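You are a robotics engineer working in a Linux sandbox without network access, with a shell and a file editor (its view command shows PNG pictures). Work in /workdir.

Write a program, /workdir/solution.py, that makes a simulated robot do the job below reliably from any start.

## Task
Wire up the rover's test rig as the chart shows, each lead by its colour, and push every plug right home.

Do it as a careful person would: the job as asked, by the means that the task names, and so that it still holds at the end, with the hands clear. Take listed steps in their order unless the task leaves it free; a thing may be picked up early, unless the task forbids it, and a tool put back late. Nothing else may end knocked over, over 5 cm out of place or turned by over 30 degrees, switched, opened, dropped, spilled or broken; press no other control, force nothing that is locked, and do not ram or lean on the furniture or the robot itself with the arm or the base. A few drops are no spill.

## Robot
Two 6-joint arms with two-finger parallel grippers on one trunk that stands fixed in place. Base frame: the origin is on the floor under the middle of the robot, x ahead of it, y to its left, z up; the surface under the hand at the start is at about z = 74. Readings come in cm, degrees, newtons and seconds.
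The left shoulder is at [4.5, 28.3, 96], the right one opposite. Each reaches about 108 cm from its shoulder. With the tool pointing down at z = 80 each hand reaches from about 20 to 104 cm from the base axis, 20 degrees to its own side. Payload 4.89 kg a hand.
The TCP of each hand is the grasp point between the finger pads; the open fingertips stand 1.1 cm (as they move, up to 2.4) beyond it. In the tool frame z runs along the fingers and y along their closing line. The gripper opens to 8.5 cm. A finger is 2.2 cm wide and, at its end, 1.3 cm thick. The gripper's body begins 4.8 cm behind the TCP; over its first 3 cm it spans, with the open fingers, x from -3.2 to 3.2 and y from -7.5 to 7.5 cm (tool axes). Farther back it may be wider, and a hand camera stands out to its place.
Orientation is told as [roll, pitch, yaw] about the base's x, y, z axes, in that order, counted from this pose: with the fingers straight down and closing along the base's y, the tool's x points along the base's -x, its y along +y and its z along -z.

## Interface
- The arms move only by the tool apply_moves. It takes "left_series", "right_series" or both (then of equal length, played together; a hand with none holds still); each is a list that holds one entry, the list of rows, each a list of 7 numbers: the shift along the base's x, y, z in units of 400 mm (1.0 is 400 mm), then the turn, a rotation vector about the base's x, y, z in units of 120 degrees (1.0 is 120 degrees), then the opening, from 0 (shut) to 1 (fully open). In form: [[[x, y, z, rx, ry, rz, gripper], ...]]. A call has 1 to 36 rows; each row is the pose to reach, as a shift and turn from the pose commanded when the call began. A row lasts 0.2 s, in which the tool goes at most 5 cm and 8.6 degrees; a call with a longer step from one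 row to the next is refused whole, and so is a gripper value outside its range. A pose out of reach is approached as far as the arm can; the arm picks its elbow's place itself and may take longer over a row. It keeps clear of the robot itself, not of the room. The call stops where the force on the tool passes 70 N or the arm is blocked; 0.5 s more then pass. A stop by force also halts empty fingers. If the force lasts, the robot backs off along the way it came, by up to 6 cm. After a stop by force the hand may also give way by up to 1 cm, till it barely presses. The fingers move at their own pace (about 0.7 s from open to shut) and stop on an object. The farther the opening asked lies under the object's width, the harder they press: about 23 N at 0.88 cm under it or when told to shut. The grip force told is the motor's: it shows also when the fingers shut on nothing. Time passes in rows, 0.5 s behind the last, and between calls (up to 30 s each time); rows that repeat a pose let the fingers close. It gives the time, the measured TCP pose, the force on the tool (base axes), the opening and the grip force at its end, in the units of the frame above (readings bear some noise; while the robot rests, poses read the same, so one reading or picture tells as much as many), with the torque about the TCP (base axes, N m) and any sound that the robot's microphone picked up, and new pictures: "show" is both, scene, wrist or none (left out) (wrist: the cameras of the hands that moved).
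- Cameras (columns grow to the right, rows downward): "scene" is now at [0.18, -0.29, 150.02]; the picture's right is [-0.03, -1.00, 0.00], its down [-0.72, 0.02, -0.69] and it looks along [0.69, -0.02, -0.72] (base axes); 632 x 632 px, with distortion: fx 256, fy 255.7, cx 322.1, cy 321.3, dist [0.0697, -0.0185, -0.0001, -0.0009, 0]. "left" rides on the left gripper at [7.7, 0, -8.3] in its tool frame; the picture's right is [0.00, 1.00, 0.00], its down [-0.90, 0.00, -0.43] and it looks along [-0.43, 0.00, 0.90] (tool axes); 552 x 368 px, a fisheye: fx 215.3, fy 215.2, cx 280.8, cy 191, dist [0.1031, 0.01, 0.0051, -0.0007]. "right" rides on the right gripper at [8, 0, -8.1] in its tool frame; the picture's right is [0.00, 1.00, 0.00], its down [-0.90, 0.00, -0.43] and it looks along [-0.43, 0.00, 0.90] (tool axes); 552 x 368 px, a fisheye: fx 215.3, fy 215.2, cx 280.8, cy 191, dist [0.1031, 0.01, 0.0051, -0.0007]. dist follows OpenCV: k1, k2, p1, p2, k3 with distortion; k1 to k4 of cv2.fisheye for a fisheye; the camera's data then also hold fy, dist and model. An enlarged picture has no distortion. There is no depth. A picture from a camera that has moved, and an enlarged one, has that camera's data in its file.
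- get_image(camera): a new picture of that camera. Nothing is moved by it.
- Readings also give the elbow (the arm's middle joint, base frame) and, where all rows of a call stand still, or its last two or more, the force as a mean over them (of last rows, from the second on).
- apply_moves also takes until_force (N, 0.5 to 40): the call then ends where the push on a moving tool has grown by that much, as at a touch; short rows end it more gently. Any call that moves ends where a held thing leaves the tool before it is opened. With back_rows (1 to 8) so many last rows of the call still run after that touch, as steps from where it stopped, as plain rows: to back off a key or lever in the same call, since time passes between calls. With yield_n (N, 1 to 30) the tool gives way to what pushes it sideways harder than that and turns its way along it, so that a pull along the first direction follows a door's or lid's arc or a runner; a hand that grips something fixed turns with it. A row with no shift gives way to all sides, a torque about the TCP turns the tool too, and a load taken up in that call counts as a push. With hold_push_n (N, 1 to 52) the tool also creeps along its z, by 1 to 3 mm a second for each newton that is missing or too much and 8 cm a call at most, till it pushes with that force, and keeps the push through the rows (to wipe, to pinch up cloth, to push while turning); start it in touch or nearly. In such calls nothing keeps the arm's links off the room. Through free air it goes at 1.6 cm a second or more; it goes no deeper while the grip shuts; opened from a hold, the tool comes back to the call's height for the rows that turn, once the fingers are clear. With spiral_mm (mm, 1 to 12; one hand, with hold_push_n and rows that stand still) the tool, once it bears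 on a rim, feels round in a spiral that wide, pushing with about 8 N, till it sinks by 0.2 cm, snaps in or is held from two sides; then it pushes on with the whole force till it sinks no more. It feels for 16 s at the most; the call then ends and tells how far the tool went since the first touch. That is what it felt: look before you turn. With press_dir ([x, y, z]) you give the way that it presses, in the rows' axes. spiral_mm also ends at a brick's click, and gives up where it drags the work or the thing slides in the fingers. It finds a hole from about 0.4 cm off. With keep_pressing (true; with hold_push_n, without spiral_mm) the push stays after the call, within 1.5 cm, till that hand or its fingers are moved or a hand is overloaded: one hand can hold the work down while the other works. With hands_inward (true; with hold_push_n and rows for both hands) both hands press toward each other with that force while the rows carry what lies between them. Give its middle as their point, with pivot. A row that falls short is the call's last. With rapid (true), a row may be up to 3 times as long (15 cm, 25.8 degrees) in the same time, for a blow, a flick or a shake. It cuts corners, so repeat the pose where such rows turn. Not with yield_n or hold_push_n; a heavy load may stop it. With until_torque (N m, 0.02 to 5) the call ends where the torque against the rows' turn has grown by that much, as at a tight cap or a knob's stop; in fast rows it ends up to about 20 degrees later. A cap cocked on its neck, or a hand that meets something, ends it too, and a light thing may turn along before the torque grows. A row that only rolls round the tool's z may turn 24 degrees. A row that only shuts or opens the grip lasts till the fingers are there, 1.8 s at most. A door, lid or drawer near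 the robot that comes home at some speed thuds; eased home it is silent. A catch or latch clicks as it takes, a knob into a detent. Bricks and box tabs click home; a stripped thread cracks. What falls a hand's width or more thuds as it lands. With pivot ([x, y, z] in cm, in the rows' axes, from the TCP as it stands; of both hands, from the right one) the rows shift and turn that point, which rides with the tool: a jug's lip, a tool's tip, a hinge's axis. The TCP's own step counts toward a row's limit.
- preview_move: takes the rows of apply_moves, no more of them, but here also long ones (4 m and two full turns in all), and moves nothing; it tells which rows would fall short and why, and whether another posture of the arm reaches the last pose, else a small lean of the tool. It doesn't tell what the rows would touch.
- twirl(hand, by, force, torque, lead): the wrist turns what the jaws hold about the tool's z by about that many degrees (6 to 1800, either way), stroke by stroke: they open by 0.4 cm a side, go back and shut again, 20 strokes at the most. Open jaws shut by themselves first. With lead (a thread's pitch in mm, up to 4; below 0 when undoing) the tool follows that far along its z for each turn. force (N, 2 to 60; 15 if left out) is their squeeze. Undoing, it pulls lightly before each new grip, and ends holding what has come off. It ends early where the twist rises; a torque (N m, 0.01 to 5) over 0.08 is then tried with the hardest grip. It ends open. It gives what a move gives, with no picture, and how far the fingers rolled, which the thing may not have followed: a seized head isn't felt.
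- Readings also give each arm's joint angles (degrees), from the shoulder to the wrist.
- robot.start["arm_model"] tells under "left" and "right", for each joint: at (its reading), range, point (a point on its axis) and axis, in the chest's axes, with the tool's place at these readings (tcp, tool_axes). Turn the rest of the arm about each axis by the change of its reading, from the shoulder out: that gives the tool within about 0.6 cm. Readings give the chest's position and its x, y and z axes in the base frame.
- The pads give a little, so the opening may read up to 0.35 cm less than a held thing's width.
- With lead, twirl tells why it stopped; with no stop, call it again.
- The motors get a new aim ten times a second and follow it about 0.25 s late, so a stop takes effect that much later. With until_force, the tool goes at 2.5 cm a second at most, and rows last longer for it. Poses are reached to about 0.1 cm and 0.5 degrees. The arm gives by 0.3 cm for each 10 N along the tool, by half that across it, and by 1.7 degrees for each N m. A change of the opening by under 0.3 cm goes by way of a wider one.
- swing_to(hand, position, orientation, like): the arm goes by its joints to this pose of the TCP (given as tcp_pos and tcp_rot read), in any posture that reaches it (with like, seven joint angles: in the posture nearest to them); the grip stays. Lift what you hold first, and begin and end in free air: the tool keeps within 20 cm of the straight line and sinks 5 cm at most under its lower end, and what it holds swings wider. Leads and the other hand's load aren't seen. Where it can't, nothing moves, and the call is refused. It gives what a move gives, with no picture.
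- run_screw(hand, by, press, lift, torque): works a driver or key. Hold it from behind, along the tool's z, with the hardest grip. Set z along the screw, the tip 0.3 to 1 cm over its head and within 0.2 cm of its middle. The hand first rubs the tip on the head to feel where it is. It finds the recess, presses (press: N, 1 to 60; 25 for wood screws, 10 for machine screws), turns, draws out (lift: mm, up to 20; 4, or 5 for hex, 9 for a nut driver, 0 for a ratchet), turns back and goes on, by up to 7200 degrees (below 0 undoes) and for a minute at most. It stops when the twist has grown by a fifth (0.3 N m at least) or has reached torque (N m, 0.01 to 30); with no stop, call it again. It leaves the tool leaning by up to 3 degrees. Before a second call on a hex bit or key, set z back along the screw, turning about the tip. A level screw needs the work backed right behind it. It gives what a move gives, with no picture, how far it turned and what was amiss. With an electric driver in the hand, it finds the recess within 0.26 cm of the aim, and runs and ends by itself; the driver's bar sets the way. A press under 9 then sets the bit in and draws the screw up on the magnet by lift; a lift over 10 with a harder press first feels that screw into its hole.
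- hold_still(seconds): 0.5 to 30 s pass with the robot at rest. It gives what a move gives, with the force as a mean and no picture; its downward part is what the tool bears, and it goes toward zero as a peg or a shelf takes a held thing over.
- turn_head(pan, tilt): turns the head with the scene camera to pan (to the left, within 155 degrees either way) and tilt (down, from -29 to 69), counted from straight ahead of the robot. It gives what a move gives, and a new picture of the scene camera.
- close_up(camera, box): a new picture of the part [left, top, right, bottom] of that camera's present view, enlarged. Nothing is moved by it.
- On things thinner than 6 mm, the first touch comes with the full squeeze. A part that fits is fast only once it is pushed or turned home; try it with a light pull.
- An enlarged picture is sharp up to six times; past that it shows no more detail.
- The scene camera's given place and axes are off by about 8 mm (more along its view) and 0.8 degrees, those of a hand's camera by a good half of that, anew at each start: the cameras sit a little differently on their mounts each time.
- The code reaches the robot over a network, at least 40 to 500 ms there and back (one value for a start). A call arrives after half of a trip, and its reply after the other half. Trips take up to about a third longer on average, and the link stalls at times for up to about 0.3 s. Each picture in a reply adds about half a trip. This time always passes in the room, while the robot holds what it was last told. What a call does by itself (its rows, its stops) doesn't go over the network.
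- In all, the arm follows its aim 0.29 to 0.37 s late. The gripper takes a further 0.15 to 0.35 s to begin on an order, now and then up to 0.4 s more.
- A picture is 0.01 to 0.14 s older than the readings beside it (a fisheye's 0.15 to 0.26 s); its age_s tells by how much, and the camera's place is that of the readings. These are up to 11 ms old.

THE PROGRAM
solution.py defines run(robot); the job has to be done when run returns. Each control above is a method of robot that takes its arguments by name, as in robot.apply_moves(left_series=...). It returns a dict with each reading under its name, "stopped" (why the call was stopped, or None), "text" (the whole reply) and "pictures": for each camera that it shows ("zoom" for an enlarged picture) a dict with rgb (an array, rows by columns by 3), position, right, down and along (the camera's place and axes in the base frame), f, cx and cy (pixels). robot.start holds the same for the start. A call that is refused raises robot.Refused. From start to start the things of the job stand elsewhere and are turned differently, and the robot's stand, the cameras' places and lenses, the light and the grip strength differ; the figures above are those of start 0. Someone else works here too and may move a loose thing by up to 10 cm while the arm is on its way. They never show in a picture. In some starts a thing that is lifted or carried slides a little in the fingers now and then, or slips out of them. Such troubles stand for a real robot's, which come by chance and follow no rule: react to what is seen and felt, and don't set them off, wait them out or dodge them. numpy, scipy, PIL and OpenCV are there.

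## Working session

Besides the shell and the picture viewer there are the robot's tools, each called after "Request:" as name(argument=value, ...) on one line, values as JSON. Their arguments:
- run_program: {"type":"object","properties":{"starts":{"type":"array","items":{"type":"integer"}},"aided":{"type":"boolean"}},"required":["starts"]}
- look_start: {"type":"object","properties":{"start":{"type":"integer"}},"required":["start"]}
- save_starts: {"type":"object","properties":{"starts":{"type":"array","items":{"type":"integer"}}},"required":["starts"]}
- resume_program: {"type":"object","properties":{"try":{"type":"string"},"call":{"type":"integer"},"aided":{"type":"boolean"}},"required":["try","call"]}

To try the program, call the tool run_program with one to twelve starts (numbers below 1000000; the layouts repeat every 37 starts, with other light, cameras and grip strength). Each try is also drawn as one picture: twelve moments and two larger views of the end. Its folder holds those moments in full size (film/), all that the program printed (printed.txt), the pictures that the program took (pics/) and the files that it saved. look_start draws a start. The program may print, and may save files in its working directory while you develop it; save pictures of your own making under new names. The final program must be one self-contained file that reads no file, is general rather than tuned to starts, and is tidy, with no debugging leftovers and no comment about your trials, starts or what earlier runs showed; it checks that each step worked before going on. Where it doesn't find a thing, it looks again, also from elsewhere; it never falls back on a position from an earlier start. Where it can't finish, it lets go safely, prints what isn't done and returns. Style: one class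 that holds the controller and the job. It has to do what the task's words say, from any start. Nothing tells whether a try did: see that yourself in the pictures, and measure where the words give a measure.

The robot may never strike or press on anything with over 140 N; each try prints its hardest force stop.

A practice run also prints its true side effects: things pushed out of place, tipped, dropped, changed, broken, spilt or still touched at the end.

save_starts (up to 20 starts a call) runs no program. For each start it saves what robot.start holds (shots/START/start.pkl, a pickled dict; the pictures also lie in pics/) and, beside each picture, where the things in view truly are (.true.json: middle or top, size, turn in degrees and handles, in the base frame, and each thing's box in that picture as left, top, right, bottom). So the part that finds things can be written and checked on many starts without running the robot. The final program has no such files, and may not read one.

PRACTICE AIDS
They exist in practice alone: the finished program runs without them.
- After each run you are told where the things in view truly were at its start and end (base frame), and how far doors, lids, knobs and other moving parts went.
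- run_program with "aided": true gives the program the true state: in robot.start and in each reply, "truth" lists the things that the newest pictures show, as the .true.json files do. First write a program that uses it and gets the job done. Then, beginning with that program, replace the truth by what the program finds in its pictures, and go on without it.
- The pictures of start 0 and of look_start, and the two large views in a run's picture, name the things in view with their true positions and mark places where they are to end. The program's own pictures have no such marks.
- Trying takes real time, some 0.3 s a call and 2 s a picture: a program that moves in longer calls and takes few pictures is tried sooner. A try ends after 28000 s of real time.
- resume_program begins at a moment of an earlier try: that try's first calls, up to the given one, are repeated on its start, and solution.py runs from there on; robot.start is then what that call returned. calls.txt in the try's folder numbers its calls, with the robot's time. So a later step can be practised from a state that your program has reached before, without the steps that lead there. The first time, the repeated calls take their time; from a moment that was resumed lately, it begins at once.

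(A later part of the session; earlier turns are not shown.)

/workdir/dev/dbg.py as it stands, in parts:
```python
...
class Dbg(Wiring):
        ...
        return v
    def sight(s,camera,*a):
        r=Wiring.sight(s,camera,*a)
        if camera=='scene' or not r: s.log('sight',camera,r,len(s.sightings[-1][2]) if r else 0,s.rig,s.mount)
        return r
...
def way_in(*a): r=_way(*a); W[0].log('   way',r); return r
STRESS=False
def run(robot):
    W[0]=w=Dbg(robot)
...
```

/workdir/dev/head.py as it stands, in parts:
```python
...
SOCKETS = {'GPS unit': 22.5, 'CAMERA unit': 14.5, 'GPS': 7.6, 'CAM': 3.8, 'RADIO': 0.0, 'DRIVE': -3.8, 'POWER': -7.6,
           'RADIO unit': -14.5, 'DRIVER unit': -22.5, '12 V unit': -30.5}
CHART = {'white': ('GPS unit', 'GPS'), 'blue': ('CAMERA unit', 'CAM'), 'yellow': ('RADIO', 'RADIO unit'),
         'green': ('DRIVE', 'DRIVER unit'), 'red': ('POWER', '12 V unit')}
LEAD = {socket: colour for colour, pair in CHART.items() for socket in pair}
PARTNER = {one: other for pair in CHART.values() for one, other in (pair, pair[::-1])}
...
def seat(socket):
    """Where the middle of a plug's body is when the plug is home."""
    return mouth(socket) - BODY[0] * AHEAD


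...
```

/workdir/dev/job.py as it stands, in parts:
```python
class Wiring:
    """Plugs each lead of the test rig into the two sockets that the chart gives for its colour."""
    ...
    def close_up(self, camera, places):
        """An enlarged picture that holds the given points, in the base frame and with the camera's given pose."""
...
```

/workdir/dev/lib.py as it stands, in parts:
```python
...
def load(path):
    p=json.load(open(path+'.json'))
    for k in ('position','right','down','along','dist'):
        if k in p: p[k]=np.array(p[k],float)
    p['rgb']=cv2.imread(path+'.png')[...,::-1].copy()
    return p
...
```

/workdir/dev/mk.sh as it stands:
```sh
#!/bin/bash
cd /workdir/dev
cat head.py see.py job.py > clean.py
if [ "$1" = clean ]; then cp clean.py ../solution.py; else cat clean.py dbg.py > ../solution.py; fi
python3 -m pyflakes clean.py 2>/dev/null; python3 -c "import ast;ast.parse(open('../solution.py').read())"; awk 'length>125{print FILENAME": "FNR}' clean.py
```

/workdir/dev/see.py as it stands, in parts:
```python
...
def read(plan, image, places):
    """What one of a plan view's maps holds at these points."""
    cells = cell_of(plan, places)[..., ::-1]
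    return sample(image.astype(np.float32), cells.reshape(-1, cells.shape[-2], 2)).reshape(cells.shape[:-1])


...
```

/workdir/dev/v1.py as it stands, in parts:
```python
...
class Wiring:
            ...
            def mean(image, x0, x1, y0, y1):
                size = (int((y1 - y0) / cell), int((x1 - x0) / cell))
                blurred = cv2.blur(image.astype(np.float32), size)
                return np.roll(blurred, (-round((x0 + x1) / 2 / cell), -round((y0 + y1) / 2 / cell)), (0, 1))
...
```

View /workdir/dev/o1.png

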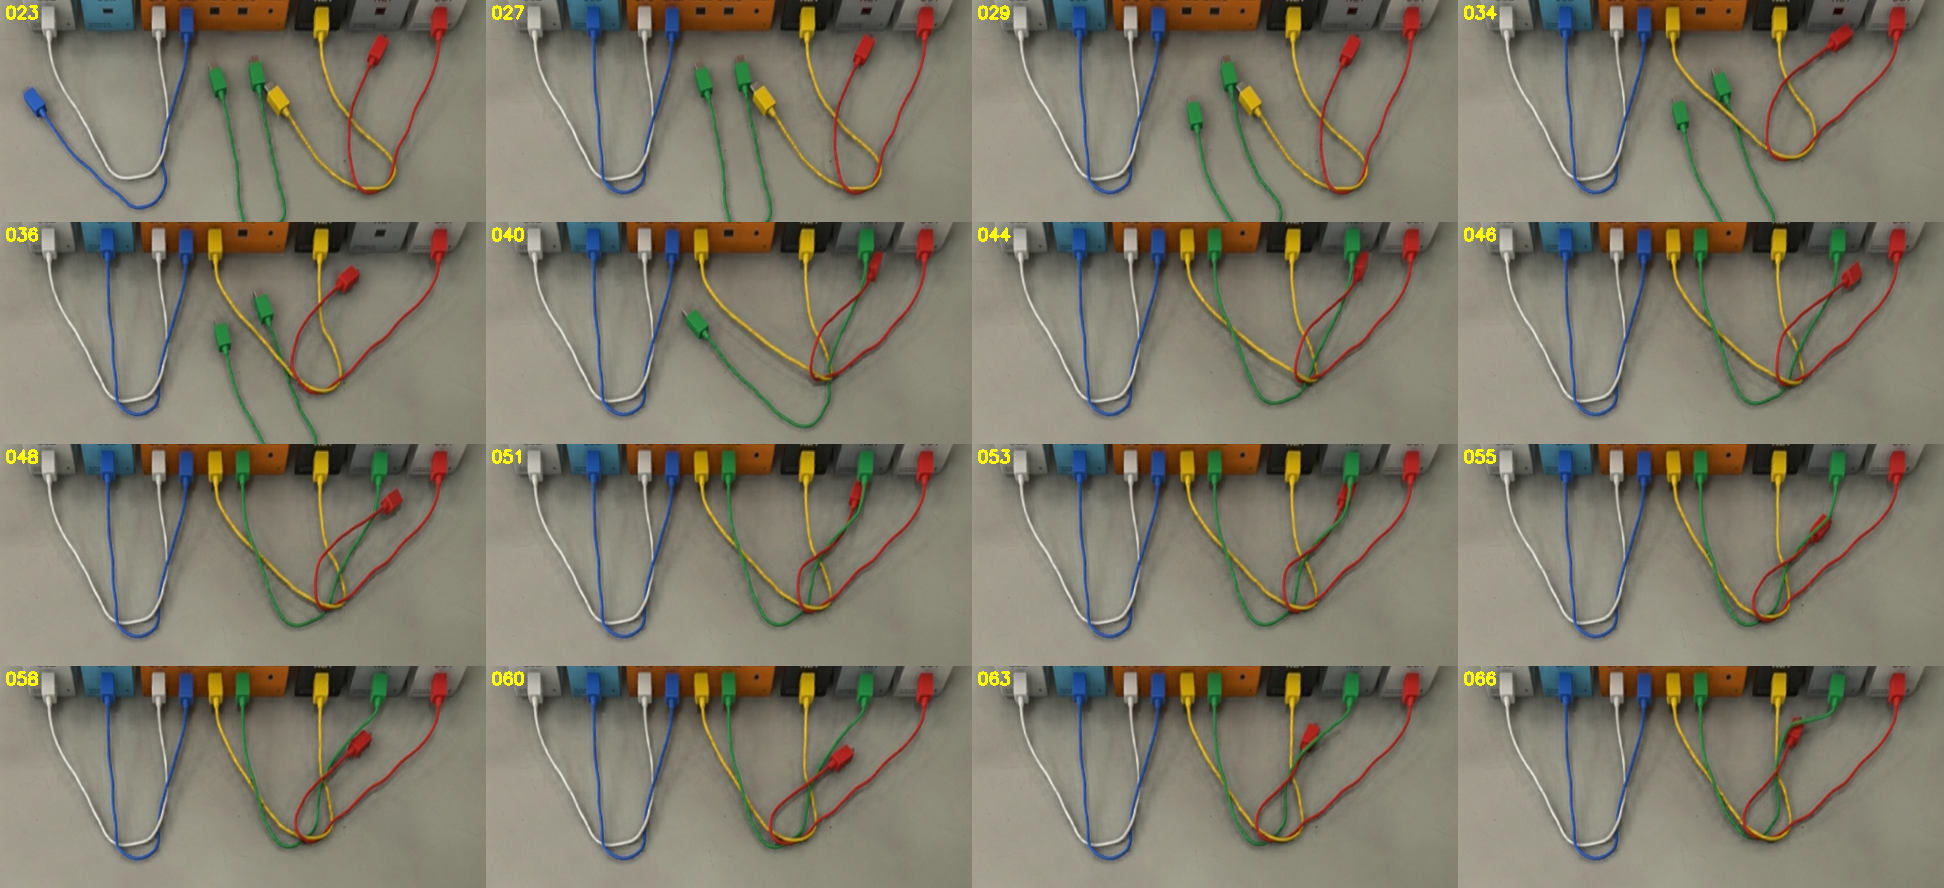

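View /workdir/dev/o2.png

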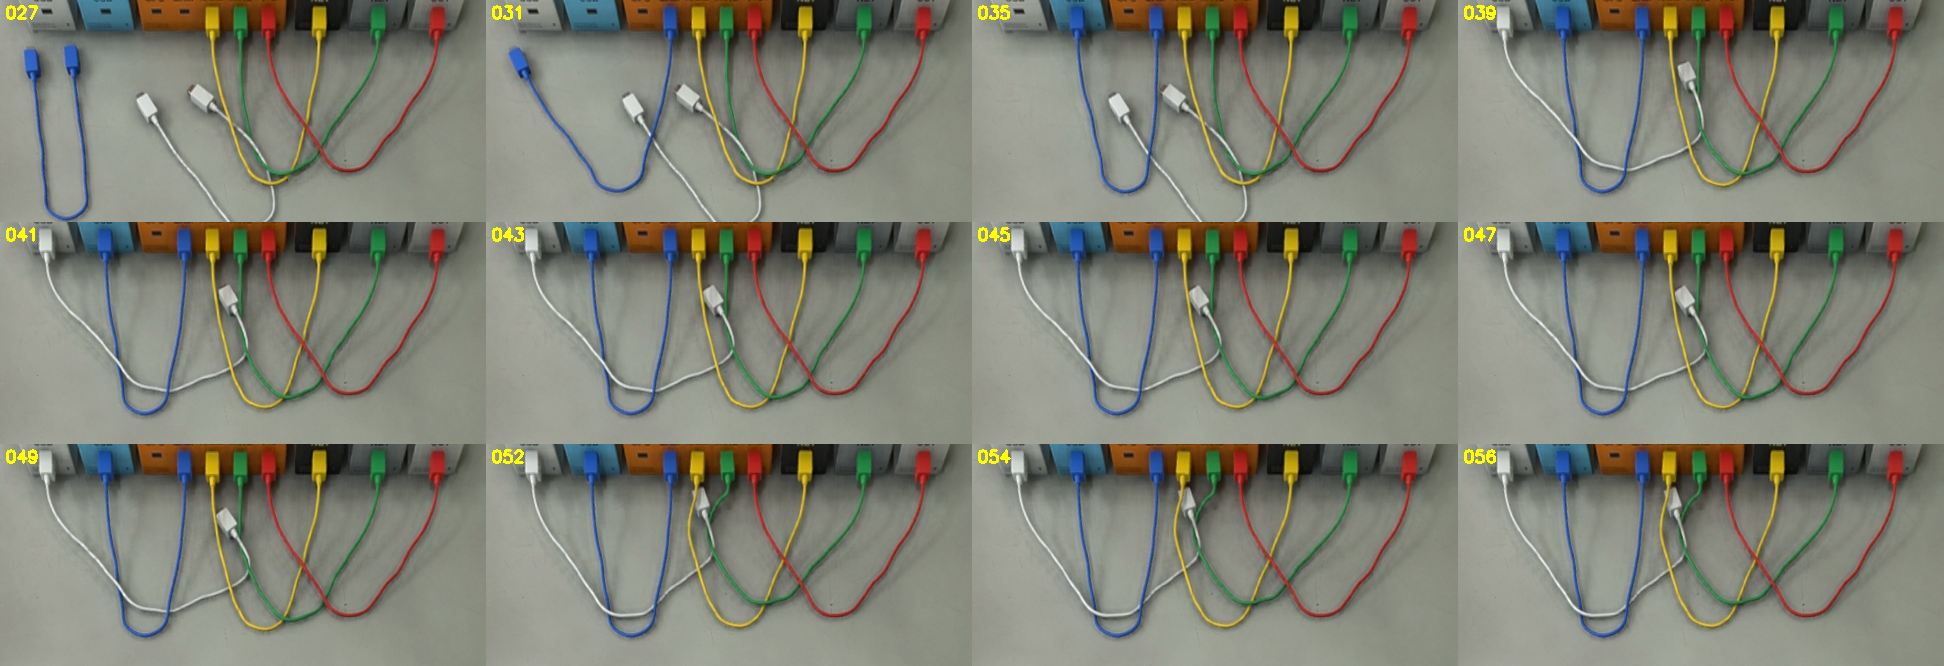

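View /workdir/dev/o3.png

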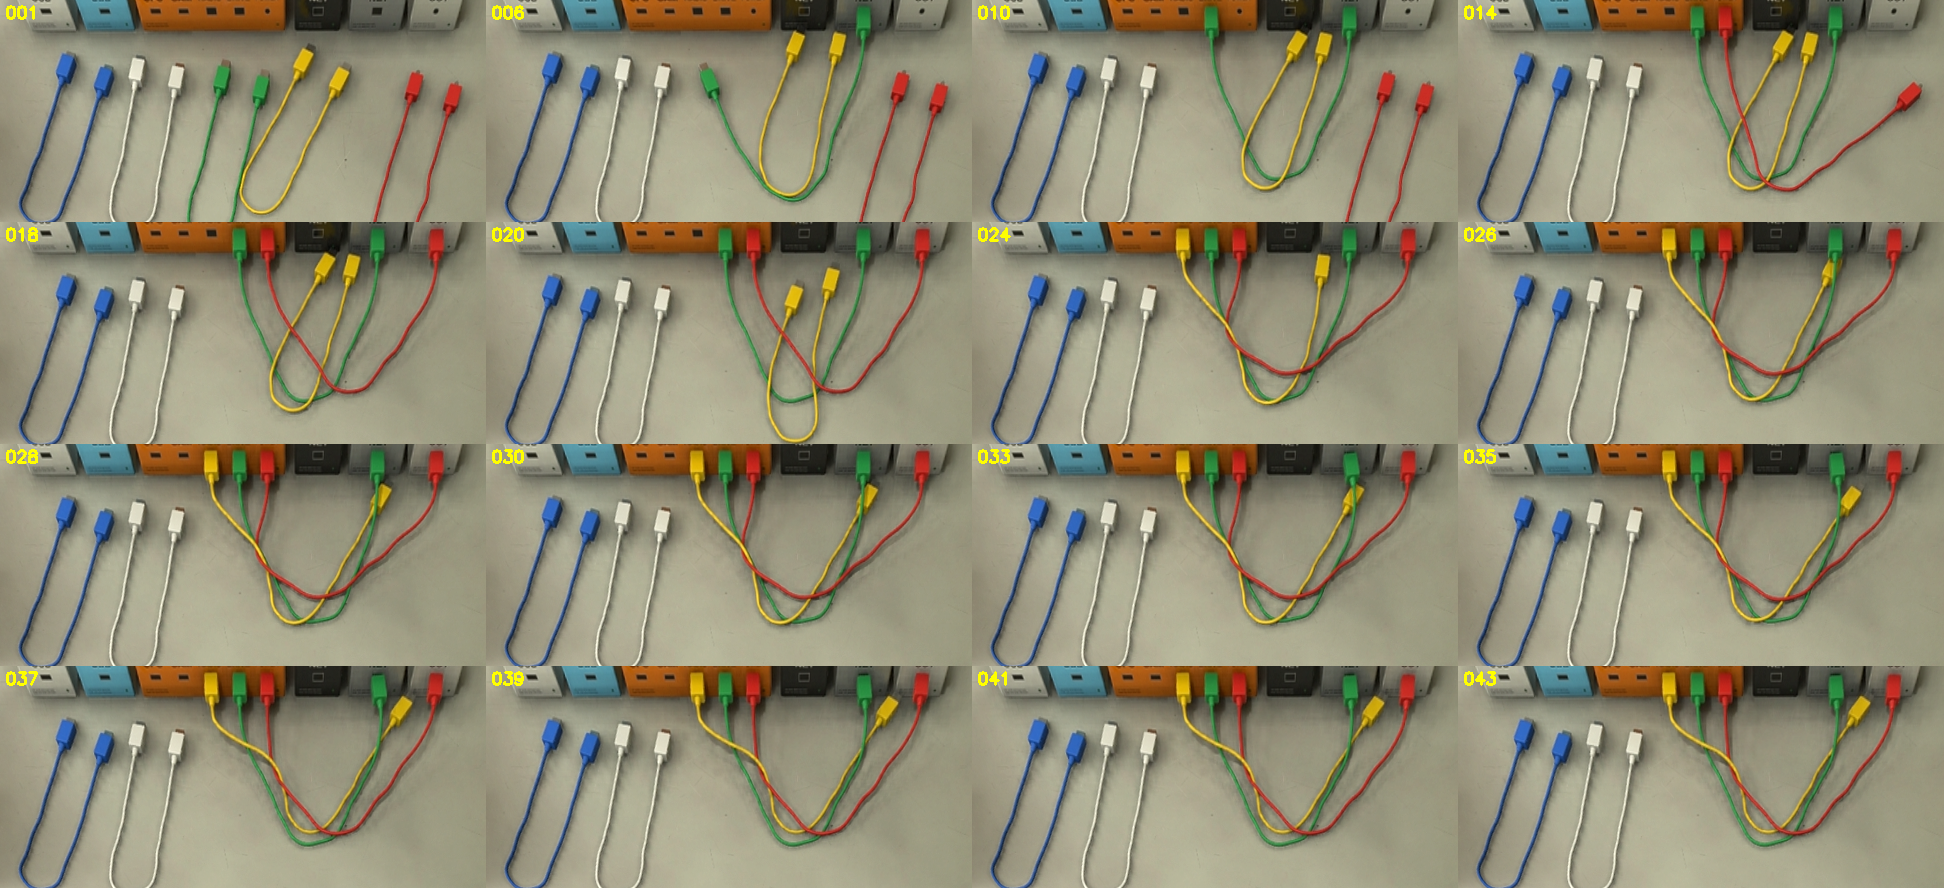

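```bash
cd /workdir/dev; python3 -c "import mujoco" 2>&1 | tail -1; cat > drift.py <<'E'
exec(open('/workdir/dev/tl.py').read())
import glob,pickle
rows=[];other=[]
for d in sorted(glob.glob('/workdir/runs/0*_start*')):
    if int(d.split('/')[-1][:3])<10: continue
    F=sorted(glob.glob(d+'/*_survey.pkl')); V=[]
    for f in F:
        try: v=pickle.load(open(f,'rb'))
        except Exception as e: print(f,e); continue
        V.append((f,v['seated'],v['plugs']))
    for (f,s0,p0),(_,s1,p1) in zip(V,V[1:]):
        new=s1-s0
        if len(new)!=1 or len(p0)!=10 or len(p1)!=10: continue
        k=list(new)[0]; c=LEAD[k]
        I=[i for i in range(10) if p0[i]['colour']==c]
        m=min(I,key=lambda i:np.linalg.norm(p1[i]['place']-seat(k))); o=[i for i in I if i!=m][0]
        for i in range(10):
            if i not in I and p0[i]['place'][2]<2.3: other.append((f,k,p0[i]['colour'],sum(x in s0 for x in CHART[p0[i]['colour']]),*p0[i]['place'][:2],*(p1[i]['place']-p0[i]['place'])[:2]))
        if PARTNER[k] in s0: continue
        rows.append((f[14:-11],k,*p0[m]['place'][:2],p0[m]['yaw'],*p0[o]['place'][:2],p0[o]['yaw'],*p1[o]['place'][:2],p1[o]['yaw']))
pickle.dump((rows,other),open('drift.pkl','wb')); print(len(rows),len(other))
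E
python3 drift.py; cat > drift2.py <<'E'
exec(open('/workdir/dev/tl.py').read())
import pickle
rows,other=pickle.load(open('drift.pkl','rb'))
seen=set();X=[];Y=[];N=[]
for f,k,mx,my,ma,ox,oy,oa,nx,ny,na in rows:
    key=(k,round(mx),round(my),round(ox),round(oy))
    if key in seen: continue
    seen.add(key); s=np.sign(oy-my)
    if s*(SOCKETS[PARTNER[k]]-SOCKETS[k])<0 or abs(oa)>80: continue
    X.append([-1.5-mx,s*(SOCKETS[k]-my),s*oa,s*(oy-my),ox]); Y.append([nx-ox,s*(ny-oy),s*(na-oa)]); N.append((f,k))
X=np.array(X);Y=np.array(Y);print(len(X),'raw std',Y.std(0),'mean',Y.mean(0))
for name,A in (('lin',np.c_[np.ones(len(X)),X[:,:3]]),('rect',np.c_[np.ones(len(X)),X[:,0],np.minimum(X[:,1],0),np.maximum(X[:,1],0),X[:,2]]),('all',np.c_[np.ones(len(X)),X[:,0],np.minimum(X[:,1],0),np.maximum(X[:,1],0),X[:,2:],np.maximum(X[:,1],-6)])):
    W=np.stack([least_squares(lambda w:A@w-Y[:,j],np.zeros(A.shape[1]),loss='soft_l1',f_scale=[1,1,8][j]).x for j in range(3)],1); r=Y-A@W
    print(name,'std',r.std(0),'mad',1.48*np.median(abs(r),0)); print(W.T.round(3))
import PIL.Image,PIL.ImageDraw
im=PIL.Image.new('RGB',(1500,450),'white'); D=PIL.ImageDraw.Draw(im)
for j,(lo,hi) in enumerate(((-6,14),(-10,10),(-70,70))):
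    D.line([(j*500,440-430*(0-lo)/(hi-lo)),(j*500+490,440-430*(0-lo)/(hi-lo))],'grey'); D.line([(j*500+24*14,0),(j*500+24*14,450)],'grey')
    for x,y in zip(X,Y):
        u=j*500+(x[1]+24)*14; v=440-430*(y[j]-lo)/(hi-lo); t=np.clip((x[0]-3)/10,0,1); D.ellipse([u-4,v-4,u+4,v+4],(int(255*t),0,int(255*(1-t))))
im.save('o.png')
O=np.array([o[3:] for o in other]); d=np.hypot(O[:,3],O[:,4])
for h in (0,1): m=O[:,0]==h; print('others, ends seated',h,m.sum(),'moved>1.5',(d[m]>1.5).mean(),'>4',(d[m]>4).mean(),'mean dx if moved',O[m&(d>1.5),3].mean())
E
python3 drift2.py
```

```text
204 1648
137 raw std [ 1.44  1.28 25.05] mean [ 0.89  0.28 14.66]
lin std [ 1.3   1.23 13.9 ] mad [ 0.66  0.39 12.52]
[[ -0.03   0.1    0.02  -0.01]
 [  0.2    0.03   0.03  -0.  ]
 [-13.46   2.09  -1.87  -0.29]]
rect std [ 1.22  1.23 13.9 ] mad [ 0.56  0.41 12.39]
[[ -0.4    0.1   -0.01   0.18  -0.  ]
 [  0.24   0.03   0.03   0.01  -0.  ]
 [-13.55   2.09  -1.88  -1.82  -0.29]]
all std [ 1.15  1.21 12.62] mad [0.6  0.39 8.67]
[[ -0.19   0.03   0.01   0.28  -0.01  -0.07  -0.08  -0.06]
 [  0.17  -0.03   0.06   0.16  -0.01  -0.03  -0.06  -0.1 ]
 [-29.97   0.67  -2.61  -4.19  -0.64   1.57  -2.07   1.87]]
others, ends seated 0 1224 moved>1.5 0.01715686274509804 >4 0.005718954248366013 mean dx if moved 2.1917576987272827
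others, ends seated 1 424 moved>1.5 0.11556603773584906 >4 0.04481132075471698 mean dx if moved 3.128289879979507
```

View /workdir/dev/o.png

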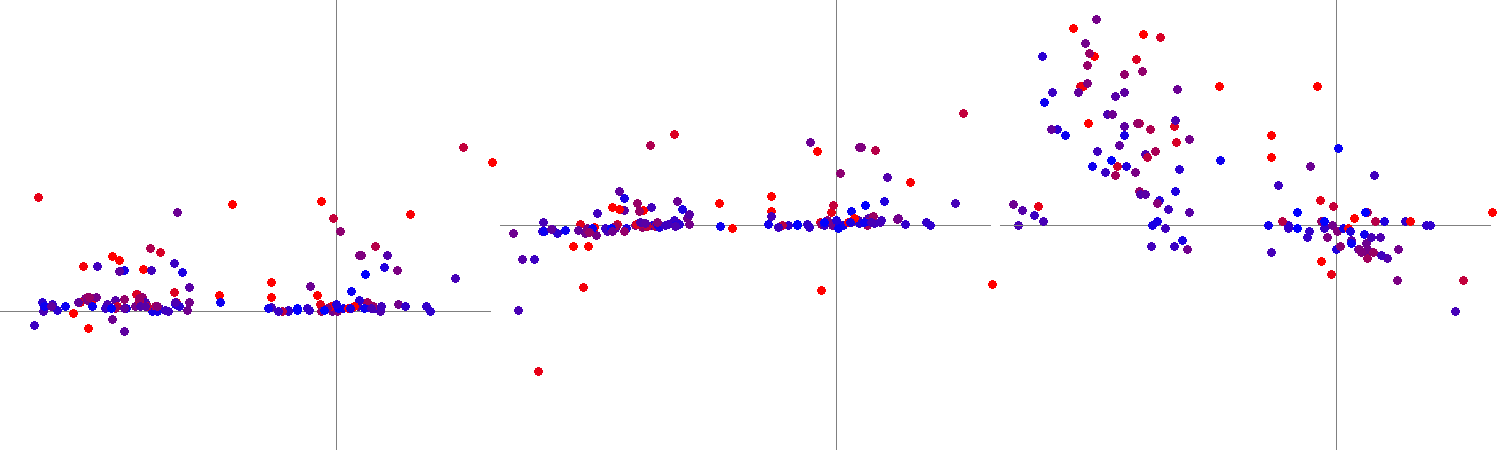

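```bash
cd /workdir/dev; cp job.py job_v4.py; cp see.py see_v4.py; cp head.py head_v4.py; python3 - <<'E'
s=open('dbg.py').read()
s=s.replace('''    def sight(s,camera,*a):
''','''    def close_up(s,camera,places):
        v=Wiring.close_up(s,camera,places)
        if CALIB:
            s.n+=1; pickle.dump(dict(v,camera=camera,rig=s.rig.copy(),mount=dict(s.mount),rgb=cv2.imencode('.png',v['rgb'])[1]),open('%03d_sight.pkl'%s.n,'wb'))
        return v
    def wire(s):
        if not CALIB: Wiring.wire(s)
    def sight(s,camera,*a):
''').replace("if camera=='scene' or not r:","if camera=='scene' or not r or CALIB:").replace("STRESS=False","STRESS=False\nCALIB=True")
open('dbg.py','w').write(s)
E
./mk.sh
```

```text
(no output)
```

Request:
run_program(starts=[14,16,17,18], aided=true)

```text
start 14: the program ran to its end; ended at 57 s after 31 calls; force stops 0; side effects: none; picture: runs/016_start14/film.png
truly, at the start (base frame, cm): white lead middle [64.7, 19.7, 74.3]; white plug middle [77.3, 21.7, 74.6], turned -94.0 degrees; white plug middle [76.9, 16.1, 74.6], turned -94.0 degrees; blue lead middle [66.5, 36.8, 74.3]; blue plug middle [78.6, 32.8, 74.6], turned -121.0 degrees; blue plug middle [75.7, 28.0, 74.6], turned -121.0 degrees; yellow lead middle [63.0, -7.1, 74.3]; yellow plug middle [74.2, -0.7, 74.6], turned -73.0 degrees; yellow plug middle [75.9, -6.0, 74.6], turned -73.0 degrees; green lead middle [68.4, 4.7, 74.3]; green plug middle [80.4, 9.5, 74.6], turned -81.0 degrees; green plug middle [81.3, 4.0, 74.6], turned -81.0 degrees; red lead middle [70.6, -23.6, 74.3]; red plug middle [81.8, -17.5, 74.6], turned -74.0 degrees; red plug middle [83.4, -22.8, 74.6], turned -74.0 degrees
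truly, at the end (base frame, cm): white lead middle [64.7, 19.7, 74.3]; white plug middle [77.3, 21.7, 74.6], turned -94.0 degrees; white plug middle [76.9, 16.1, 74.6], turned -94.0 degrees; blue lead middle [66.5, 36.8, 74.3]; blue plug middle [78.6, 32.8, 74.6], turned -121.0 degrees; blue plug middle [75.7, 28.0, 74.6], turned -121.0 degrees; yellow lead middle [63.0, -7.1, 74.3]; yellow plug middle [74.2, -0.7, 74.6], turned -73.0 degrees; yellow plug middle [75.9, -6.0, 74.6], turned -73.0 degrees; green lead middle [68.4, 4.7, 74.3]; green plug middle [80.4, 9.5, 74.6], turned -81.0 degrees; green plug middle [81.3, 4.0, 74.6], turned -81.0 degrees; red lead middle [70.6, -23.6, 74.3]; red plug middle [81.8, -17.5, 74.6], turned -74.0 degrees; red plug middle [83.4, -22.8, 74.6], turned -74.0 degrees
Not done: white lead in GPS unit, blue lead in CAMERA unit, white lead in GPS, blue lead in CAM, yellow lead in RADIO, green lead in DRIVE, red lead in POWER, yellow lead in RADIO unit, green lead in DRIVER unit, red lead in 12 V unit
t=55 {}

start 16: the program ran to its end; ended at 48 s after 31 calls; force stops 0; side effects: none; picture: runs/016_start16/film.png
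truly, at the start (base frame, cm): white lead middle [61.2, 8.2, 74.3]; white plug middle [73.9, 10.0, 74.6], turned -94.0 degrees; white plug middle [73.4, 4.4, 74.6], turned -94.0 degrees; blue lead middle [67.2, 22.7, 74.3]; blue plug middle [79.8, 24.7, 74.6], turned -94.0 degrees; blue plug middle [79.4, 19.1, 74.6], turned -94.0 degrees; yellow lead middle [59.4, -18.8, 74.3]; yellow plug middle [72.1, -16.6, 74.6], turned -93.0 degrees; yellow plug middle [71.8, -22.2, 74.6], turned -93.0 degrees; green lead middle [66.6, -0.1, 74.3]; green plug middle [79.5, -0.8, 74.6], turned -105.0 degrees; green plug middle [78.0, -6.2, 74.6], turned -106.0 degrees; red lead middle [64.7, -39.9, 74.3]; red plug middle [75.1, -32.5, 74.6], turned -67.0 degrees; red plug middle [77.3, -37.7, 74.6], turned -67.0 degrees
truly, at the end (base frame, cm): white lead middle [61.2, 8.2, 74.3]; white plug middle [73.9, 10.0, 74.6], turned -94.0 degrees; white plug middle [73.4, 4.4, 74.6], turned -94.0 degrees; blue lead middle [67.2, 22.7, 74.3]; blue plug middle [79.8, 24.7, 74.6], turned -94.0 degrees; blue plug middle [79.4, 19.1, 74.6], turned -94.0 degrees; yellow lead middle [59.4, -18.8, 74.3]; yellow plug middle [72.1, -16.6, 74.6], turned -93.0 degrees; yellow plug middle [71.8, -22.2, 74.6], turned -93.0 degrees; green lead middle [66.6, -0.1, 74.3]; green plug middle [79.5, -0.8, 74.6], turned -105.0 degrees; green plug middle [78.0, -6.2, 74.6], turned -106.0 degrees; red lead middle [64.7, -39.9, 74.3]; red plug middle [75.1, -32.5, 74.6], turned -67.0 degrees; red plug middle [77.3, -37.7, 74.6], turned -67.0 degrees
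Not done: white lead in GPS unit, blue lead in CAMERA unit, white lead in GPS, blue lead in CAM, yellow lead in RADIO, green lead in DRIVE, red lead in POWER, yellow lead in RADIO unit, green lead in DRIVER unit, red lead in 12 V unit
t=47 {}

start 17: the program ran to its end; ended at 56 s after 31 calls; force stops 0; side effects: none; picture: runs/016_start17/film.png
truly, at the start (base frame, cm): white lead middle [59.7, 13.1, 74.3]; white plug middle [71.1, 18.9, 74.6], turned -76.0 degrees; white plug middle [72.5, 13.5, 74.6], turned -76.0 degrees; blue lead middle [62.7, 33.1, 74.3]; blue plug middle [75.3, 34.7, 74.6], turned -96.0 degrees; blue plug middle [74.8, 29.1, 74.6], turned -96.0 degrees; yellow lead middle [56.1, -8.5, 74.4]; yellow plug middle [68.7, -5.6, 74.6], turned -87.0 degrees; yellow plug middle [68.7, -11.0, 74.7], turned -92.0 degrees; green lead middle [62.1, 0.0, 74.3]; green plug middle [72.5, 7.7, 74.6], turned -66.0 degrees; green plug middle [74.8, 2.6, 74.6], turned -66.0 degrees; red lead middle [60.8, -15.5, 74.4]; red plug middle [73.3, -15.5, 74.6], turned -100.0 degrees; red plug middle [72.5, -21.1, 74.6], turned -101.0 degrees
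truly, at the end (base frame, cm): white lead middle [59.7, 13.1, 74.3]; white plug middle [71.1, 18.9, 74.6], turned -76.0 degrees; white plug middle [72.5, 13.5, 74.6], turned -76.0 degrees; blue lead middle [62.7, 33.1, 74.3]; blue plug middle [75.3, 34.7, 74.6], turned -96.0 degrees; blue plug middle [74.8, 29.1, 74.6], turned -96.0 degrees; yellow lead middle [56.1, -8.5, 74.4]; yellow plug middle [68.7, -5.6, 74.6], turned -87.0 degrees; yellow plug middle [68.7, -11.0, 74.7], turned -92.0 degrees; green lead middle [62.1, 0.0, 74.3]; green plug middle [72.5, 7.7, 74.6], turned -66.0 degrees; green plug middle [74.8, 2.6, 74.6], turned -66.0 degrees; red lead middle [60.8, -15.5, 74.4]; red plug middle [73.3, -15.5, 74.6], turned -100.0 degrees; red plug middle [72.5, -21.1, 74.6], turned -101.0 degrees
Not done: white lead in GPS unit, blue lead in CAMERA unit, white lead in GPS, blue lead in CAM, yellow lead in RADIO, green lead in DRIVE, red lead in POWER, yellow lead in RADIO unit, green lead in DRIVER unit, red lead in 12 V unit
t=54 {}

start 18: the program ran to its end; ended at 49 s after 31 calls; force stops 0; side effects: none; picture: runs/016_start18/film.png
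truly, at the start (base frame, cm): white lead middle [54.1, 16.2, 74.3]; white plug middle [66.4, 19.5, 74.6], turned -88.0 degrees; white plug middle [66.6, 13.9, 74.6], turned -88.0 degrees; blue lead middle [55.9, 33.8, 74.3]; blue plug middle [68.3, 36.6, 74.6], turned -90.0 degrees; blue plug middle [68.3, 31.0, 74.6], turned -90.0 degrees; yellow lead middle [52.8, -9.2, 74.3]; yellow plug middle [64.2, -3.3, 74.6], turned -75.0 degrees; yellow plug middle [65.7, -8.7, 74.6], turned -75.0 degrees; green lead middle [56.6, 6.7, 74.3]; green plug middle [69.3, 9.1, 74.6], turned -91.0 degrees; green plug middle [69.1, 3.5, 74.6], turned -91.0 degrees; red lead middle [57.1, -18.4, 74.3]; red plug middle [68.9, -13.5, 74.6], turned -80.0 degrees; red plug middle [69.9, -19.0, 74.6], turned -80.0 degrees; wiring chart middle [98.3, 17.8, 87.3], turned -91.0 degrees
truly, at the end (base frame, cm): white lead middle [54.1, 16.2, 74.3]; white plug middle [66.4, 19.5, 74.6], turned -88.0 degrees; white plug middle [66.6, 13.9, 74.6], turned -88.0 degrees; blue lead middle [55.9, 33.8, 74.3]; blue plug middle [68.3, 36.6, 74.6], turned -90.0 degrees; blue plug middle [68.3, 31.0, 74.6], turned -90.0 degrees; yellow lead middle [52.8, -9.2, 74.3]; yellow plug middle [64.2, -3.3, 74.6], turned -75.0 degrees; yellow plug middle [65.7, -8.7, 74.6], turned -75.0 degrees; green lead middle [56.6, 6.7, 74.3]; green plug middle [69.3, 9.1, 74.6], turned -91.0 degrees; green plug middle [69.1, 3.5, 74.6], turned -91.0 degrees; red lead middle [57.1, -18.4, 74.3]; red plug middle [68.9, -13.5, 74.6], turned -80.0 degrees; red plug middle [69.9, -19.0, 74.6], turned -80.0 degrees
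Not done: white lead in GPS unit, blue lead in CAMERA unit, white lead in GPS, blue lead in CAM, yellow lead in RADIO, green lead in DRIVE, red lead in POWER, yellow lead in RADIO unit, green lead in DRIVER unit, red lead in 12 V unit
t=48 {}
```

```bash
cd /workdir/dev; wc -l head.py see.py job.py dbg.py; cat head.py; cat dbg.py; cat mk.sh
```

```text
  119 head.py
  305 see.py
  585 job.py
  113 dbg.py
 1122 total
import cv2
import numpy as np
from scipy.ndimage import percentile_filter
from scipy.optimize import least_squares
from scipy.spatial.transform import Rotation

# Lengths are in cm, angles in degrees, forces in N. The work is planned in the rig's frame: its origin lies on the
# table under the controller's middle socket, x points into the rig's face, y to the left and z up.
TABLE_Z = 74.0
SOCKET_Z = 2.9
SOCKETS = {'GPS unit': 22.5, 'CAMERA unit': 14.5, 'GPS': 7.6, 'CAM': 3.8, 'RADIO': 0.0, 'DRIVE': -3.8, 'POWER': -7.6,
           'RADIO unit': -14.5, 'DRIVER unit': -22.5, '12 V unit': -30.5}
CHART = {'white': ('GPS unit', 'GPS'), 'blue': ('CAMERA unit', 'CAM'), 'yellow': ('RADIO', 'RADIO unit'),
         'green': ('DRIVE', 'DRIVER unit'), 'red': ('POWER', '12 V unit')}
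LEAD = {socket: colour for colour, pair in CHART.items() for socket in pair}
PARTNER = {one: other for pair in CHART.values() for one, other in (pair, pair[::-1])}
PAINT = {'red': (0, 18, 0.49), 'yellow': (52, 16, 0.57), 'green': (136, 35, 0.4), 'blue': (223, 20, 0.44)}
MOUTH = {'white': (1.3, 0.55), 'blue': (1.3, 0.55), 'yellow': (1.3, 0.9), 'green': (1.3, 0.9), 'red': (0.68, 0.68)}
TIP = {'white': 0.9, 'blue': 0.9, 'yellow': 1.3, 'green': 1.3, 'red': 1.0}
BODY = np.array([1.5, 0.9, 0.65])  # half the size of a plug's body
REACH = 90.3  # of a wrist from its arm's first axis, with the hand low over the table
WRIST = 24.2  # from the TCP back to the wrist
OPEN = 2.6  # the opening that goes round a plug and fits between two seated ones
SIDE = {'left': 1, 'right': -1}
AHEAD, LEFT, UP = np.eye(3)
DOWNWARD = np.diag([-1.0, 1.0, -1.0])
CORNERS = np.array([[x, y, z] for x in (-1, 1) for y in (-1, 1) for z in (-1, 1)], float)


def turn(roll=0.0, pitch=0.0, yaw=0.0):
    return Rotation.from_euler('xyz', [roll, pitch, yaw], degrees=True).as_matrix()


def ramp(value, low, high):
    return np.clip((value - low) / (high - low), 0, 1)


def points(x, y, z):
    return np.stack(np.broadcast_arrays(x, y, z), -1).astype(float)


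def mouth(socket):
    return np.array([0.0, SOCKETS[socket], SOCKET_Z])


def seat(socket):
    """Where the middle of a plug's body is when the plug is home."""
    return mouth(socket) - BODY[0] * AHEAD


def tool_axes(yaw=0.0, lean=0.0):
    """A hand's axes with the fingers down, turned by a yaw and with their tips leaning ahead."""
    return turn(pitch=-lean, yaw=yaw) @ DOWNWARD


def tips_at(place, axes, height):
    """Where the TCP is when the fingers point through a place and their tips are so high above the table."""
    tcp = height - 2.38 * axes[2, 2] + 1.1 * abs(axes[2, 0])
    return place + axes[:, 2] * (tcp - place[2]) / axes[2, 2]


def facing(yaw):
    """The yaw of a hand that grasps a thing lying at this yaw, with its camera away from the rig."""
    return yaw if abs(yaw) <= 100 else yaw - np.copysign(180, yaw)


def grip_on(plug, lean):
    """The point round which the fingers shut on a lying plug, and the hand's axes."""
    return plug['place'] - 0.12 * turn(yaw=plug['yaw'])[:, 0], tool_axes(facing(plug['yaw']), lean)


def project(view, places):
    """The pixels at which points appear in a view."""
    local = (np.asarray(places, float) - view['position']) @ view['axes'].T
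    depth = np.maximum(local[..., 2], 1e-3)
    x, y = local[..., 0] / depth, local[..., 1] / depth
    k = view.get('dist')
    if k is not None:
        r = np.hypot(x, y) + 1e-9
        if view.get('model') == 'fisheye':
            a = np.arctan(r)
            gain = a * (1 + k[0] * a**2 + k[1] * a**4 + k[2] * a**6 + k[3] * a**8) / r
        else:
            r = np.minimum(r, 2.0)
            gain = 1 + k[0] * r**2 + k[1] * r**4 + k[4] * r**6
        x, y = x * gain, y * gain
    return np.stack([x * view['f'] + view['cx'], y * view.get('fy', view['f']) + view['cy']], -1)


def sample(image, pixels):
    pixels = np.asarray(pixels, np.float32)
    return cv2.remap(image, pixels[..., 0], pixels[..., 1], cv2.INTER_LINEAR, borderMode=cv2.BORDER_REPLICATE)


def inside(view, pixels, margin=0):
    size = np.array(view['rgb'].shape[1::-1])
    return ((pixels >= margin) & (pixels <= size - 1 - margin)).all(-1)


def remount(view, error):
    """The view with its camera shifted and turned in its own axes."""
    return dict(view, position=view['position'] + error[:3] @ view['axes'],
                axes=Rotation.from_rotvec(error[3:], degrees=True).as_matrix() @ view['axes'])


def from_rig(view, rig):
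    """A base-frame view told in the frame of a rig at (x, y, z, yaw)."""
    axes = turn(yaw=rig[3])
    return dict(view, position=(view['position'] - rig[:3]) @ axes, axes=view['axes'] @ axes)


def peak(score):
    """Row and column of a map's highest value, to a fraction of a cell; None if it lies on the rim."""
    i, j = np.unravel_index(np.argmax(score), score.shape)
    if not (0 < i < score.shape[0] - 1 and 0 < j < score.shape[1] - 1):
        return None
    lines = np.array([score[i - 1:i + 2, j], score[i, j - 1:j + 2]])
    return [i, j] + 0.5 * (lines[:, 0] - lines[:, 2]) / np.minimum(lines @ [1, -2, 1], -1e-9)



import pickle, sys, traceback
np.set_printoptions(precision=2,suppress=True,linewidth=250)
LOG=open('log.txt','w',buffering=1)
def fmt(a):
    if isinstance(a,dict):
        if 'tint' in a or 'rgb' in a: return '<pic>'
        if 'yaw' in a: return '%s%s y%.0f s%.2f'%(a['colour'][0],a['place'][:2],a['yaw'],a.get('score',9))
        if 'fit' in a: return 'fit%.2f %s'%(a['fit'],a['change'])
        return '{'+' '.join('%s:%s'%(k,fmt(v)) for k,v in a.items())+'}'
    if isinstance(a,(tuple,list)): return '('+' '.join(map(fmt,a))+')'
    if isinstance(a,np.ndarray) and a.size>12: return '<arr>'
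    if isinstance(a,np.ndarray) and a.shape==(3,3): return 'R%s'%Rotation.from_matrix(a if a[2,2]>0 else a@DOWNWARD).as_euler('xyz',degrees=True).round(1)
    if isinstance(a,float): return '%.2f'%a
    return str(a)
class Spy:
    def __init__(s,robot,w): s.r=robot; s.w=w; s.start=robot.start; s.Refused=robot.Refused; s.calls=0
    def __getattr__(s,name):
        def call(**k):
            r=getattr(s.r,name)(**k); s.calls+=1
            if r.get('truth'): s.w.tr=r['truth']
            heard=[l for l in r['text'].split('\n') if l.startswith('heard')]
            if name=='apply_moves':
                h='left' if 'left_series' in k else 'right'; s.w.state.update(r)
                opts={a:b for a,b in k.items() if 'series' not in a and a!='press_dir'}
                if r['stopped'] or heard or 'spiral_mm' in k or k.get('until_force',0)>9:
                    s.w.log('     mv',h[0],opts,s.w.pose(h),'F',s.w.force(h),'gap',s.w.gap(h),str(r['stopped'])[:110],*heard)
            return r
        return call
class Dbg(Wiring):
    n=0; tr=None
    def __init__(s,robot): Wiring.__init__(s,Spy(robot,s))
    def log(s,*a): print('%4.0f c%d'%(s.state['time_s'],s.robot.calls),*map(fmt,a),file=LOG)
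    def true_plugs(s):
        out=[]
        for t in s.tr or []:
            if t['name'].endswith(' plug'):
                c=t['name'].split()[0]; y=t.get('yaw',0)+90
                out.append(dict(colour=c,yaw=y-s.rig[3],score=t.get('tilt',0),place=s.in_rig(np.array(t['centre'])+turn(yaw=y)[:,0]*(0.5-TIP[c]/2))))
        return out
    def near(s,c,p):
        T=[t for t in s.true_plugs() if t['colour']==c]
        if not T: return ''
        t=min(T,key=lambda t:np.linalg.norm(t['place']-p))
        return 'err%s tyaw%.0f tilt%.0f'%(p-t['place'],t['yaw'],t['score'])
    def look(s,camera,places):
        v=Wiring.look(s,camera,places); s.n+=1
        f=sys._getframe(1); tag=f.f_code.co_name
        if tag=='look_at_grip': tag=f.f_back.f_code.co_name
        d=dict(v,camera=camera,plugs=s.true_plugs(),tcp={h:s.pose(h) for h in SIDE},seated=set(s.seated),rig=s.rig,grey=dict(s.grey),rgb=cv2.imencode('.png',v['rgb'])[1])
        pickle.dump(d,open('%03d_%s.pkl'%(s.n,tag),'wb')); s.log('   pic',s.n,tag)
        return v
    def close_up(s,camera,places):
        v=Wiring.close_up(s,camera,places)
        if CALIB:
            s.n+=1; pickle.dump(dict(v,camera=camera,rig=s.rig.copy(),mount=dict(s.mount),rgb=cv2.imencode('.png',v['rgb'])[1]),open('%03d_sight.pkl'%s.n,'wb'))
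        return v
    def wire(s):
        if not CALIB: Wiring.wire(s)
    def sight(s,camera,*a):
        r=Wiring.sight(s,camera,*a)
        if camera=='scene' or not r or CALIB: s.log('sight',camera,r,len(s.sightings[-1][2]) if r else 0,s.rig,s.mount)
        return r
    def survey(s):
        Wiring.survey(s); L=[s.plugs[k] for k in s.loose()]
        e=[min([np.linalg.norm((t['place']-p['place'])[:2]) for t in s.true_plugs() if t['colour']==p['colour']],default=-1) for p in L]
        s.log('survey',len(s.seated),L,np.array(e).round(1))
    def fetch(s,k):
        s.log('PLAN',(k,),s.plugs[k],{a:float(s.harm(k,s.plugs[a])) for a in s.loose() if a!=k and s.harm(k,s.plugs[a])>.15})
        r=Wiring.fetch(s,k); s.log('  fetch ->',r); return r
    def trouble(s,k):
        t=Wiring.trouble(s,k)
        if STRESS: t-=3*sum(s.harm(k,s.plugs[a]) for a in s.loose() if a!=k)
        return t
    def hover(s,hand,lean,socket):
        r=Wiring.hover(s,hand,lean,socket); p=s.plugs[socket]
        if r[1]: s.log('  hover',hand,lean,p,s.near(p['colour'],p['place']),{c:l for c,l in cables_at(r[0],p).items() if l.max()>.1},'hem'*bool(s.hemmed_in(socket)))
        else: s.log('  hover lost')
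        return r
    def refit(s,hand,colour,held,view):
        r=Wiring.refit(s,hand,colour,held,view); p,A=s.pose(hand)
        s.log('  refit',r,s.near(colour,p+A@r[0]) if r else '')
        return r
def _wrap(name,pre):
    def f(s,*a,**k):
        if pre: s.log(name.upper(),*a,*k.values())
        r=getattr(Wiring,name)(s,*a,**k)
        s.log('  '+name,*([] if pre else a),'->',r,*([s.gap(a[0]),s.pose(a[0])[0]] if name in('pinch','press_home') else []))
        return r
    setattr(Dbg,name,f)
for n in ('tow','brush','lay_down','topple','search','inspect','draw_back'): _wrap(n,1)
for n in ('pinch','free_spot','press_home'): _wrap(n,0)
def _wrapf(name):
    g=globals()[name]
    def f(*a,**k):
        r=g(*a,**k)
        if sys._getframe(1).f_code.co_name!='find_sockets' and W[0].table is not None: W[0].log('     '+name,r if name=='fit_plug' or r is None else r-mouth(a[1]))
        return r
    globals()[name]=f
W=[None]
_wrapf('fit_plug'); _wrapf('find_socket')
_way=way_in
def way_in(*a): r=_way(*a); W[0].log('   way',r); return r
STRESS=False
CALIB=True
def run(robot):
    W[0]=w=Dbg(robot)
    try: w.do_job()
    except Exception: w.log(traceback.format_exc()); print(traceback.format_exc()[-600:]); return
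    w.look('scene',points([0,0,-26,-26],[34,-42,34,-42],0))
    w.log('END',w.failures,[(t['colour'][0],t['place'],round(t['yaw']),t['score']) for t in w.true_plugs()])
    print('t=%.0f'%w.state['time_s'],{k:v for k,v in w.failures.items() if v})
#!/bin/bash
cd /workdir/dev
cat head.py see.py job.py > clean.py
if [ "$1" = clean ]; then cp clean.py ../solution.py; else cat clean.py dbg.py > ../solution.py; fi
python3 -m pyflakes clean.py 2>/dev/null; python3 -c "import ast;ast.parse(open('../solution.py').read())"; awk 'length>125{print FILENAME": "FNR}' clean.py
```

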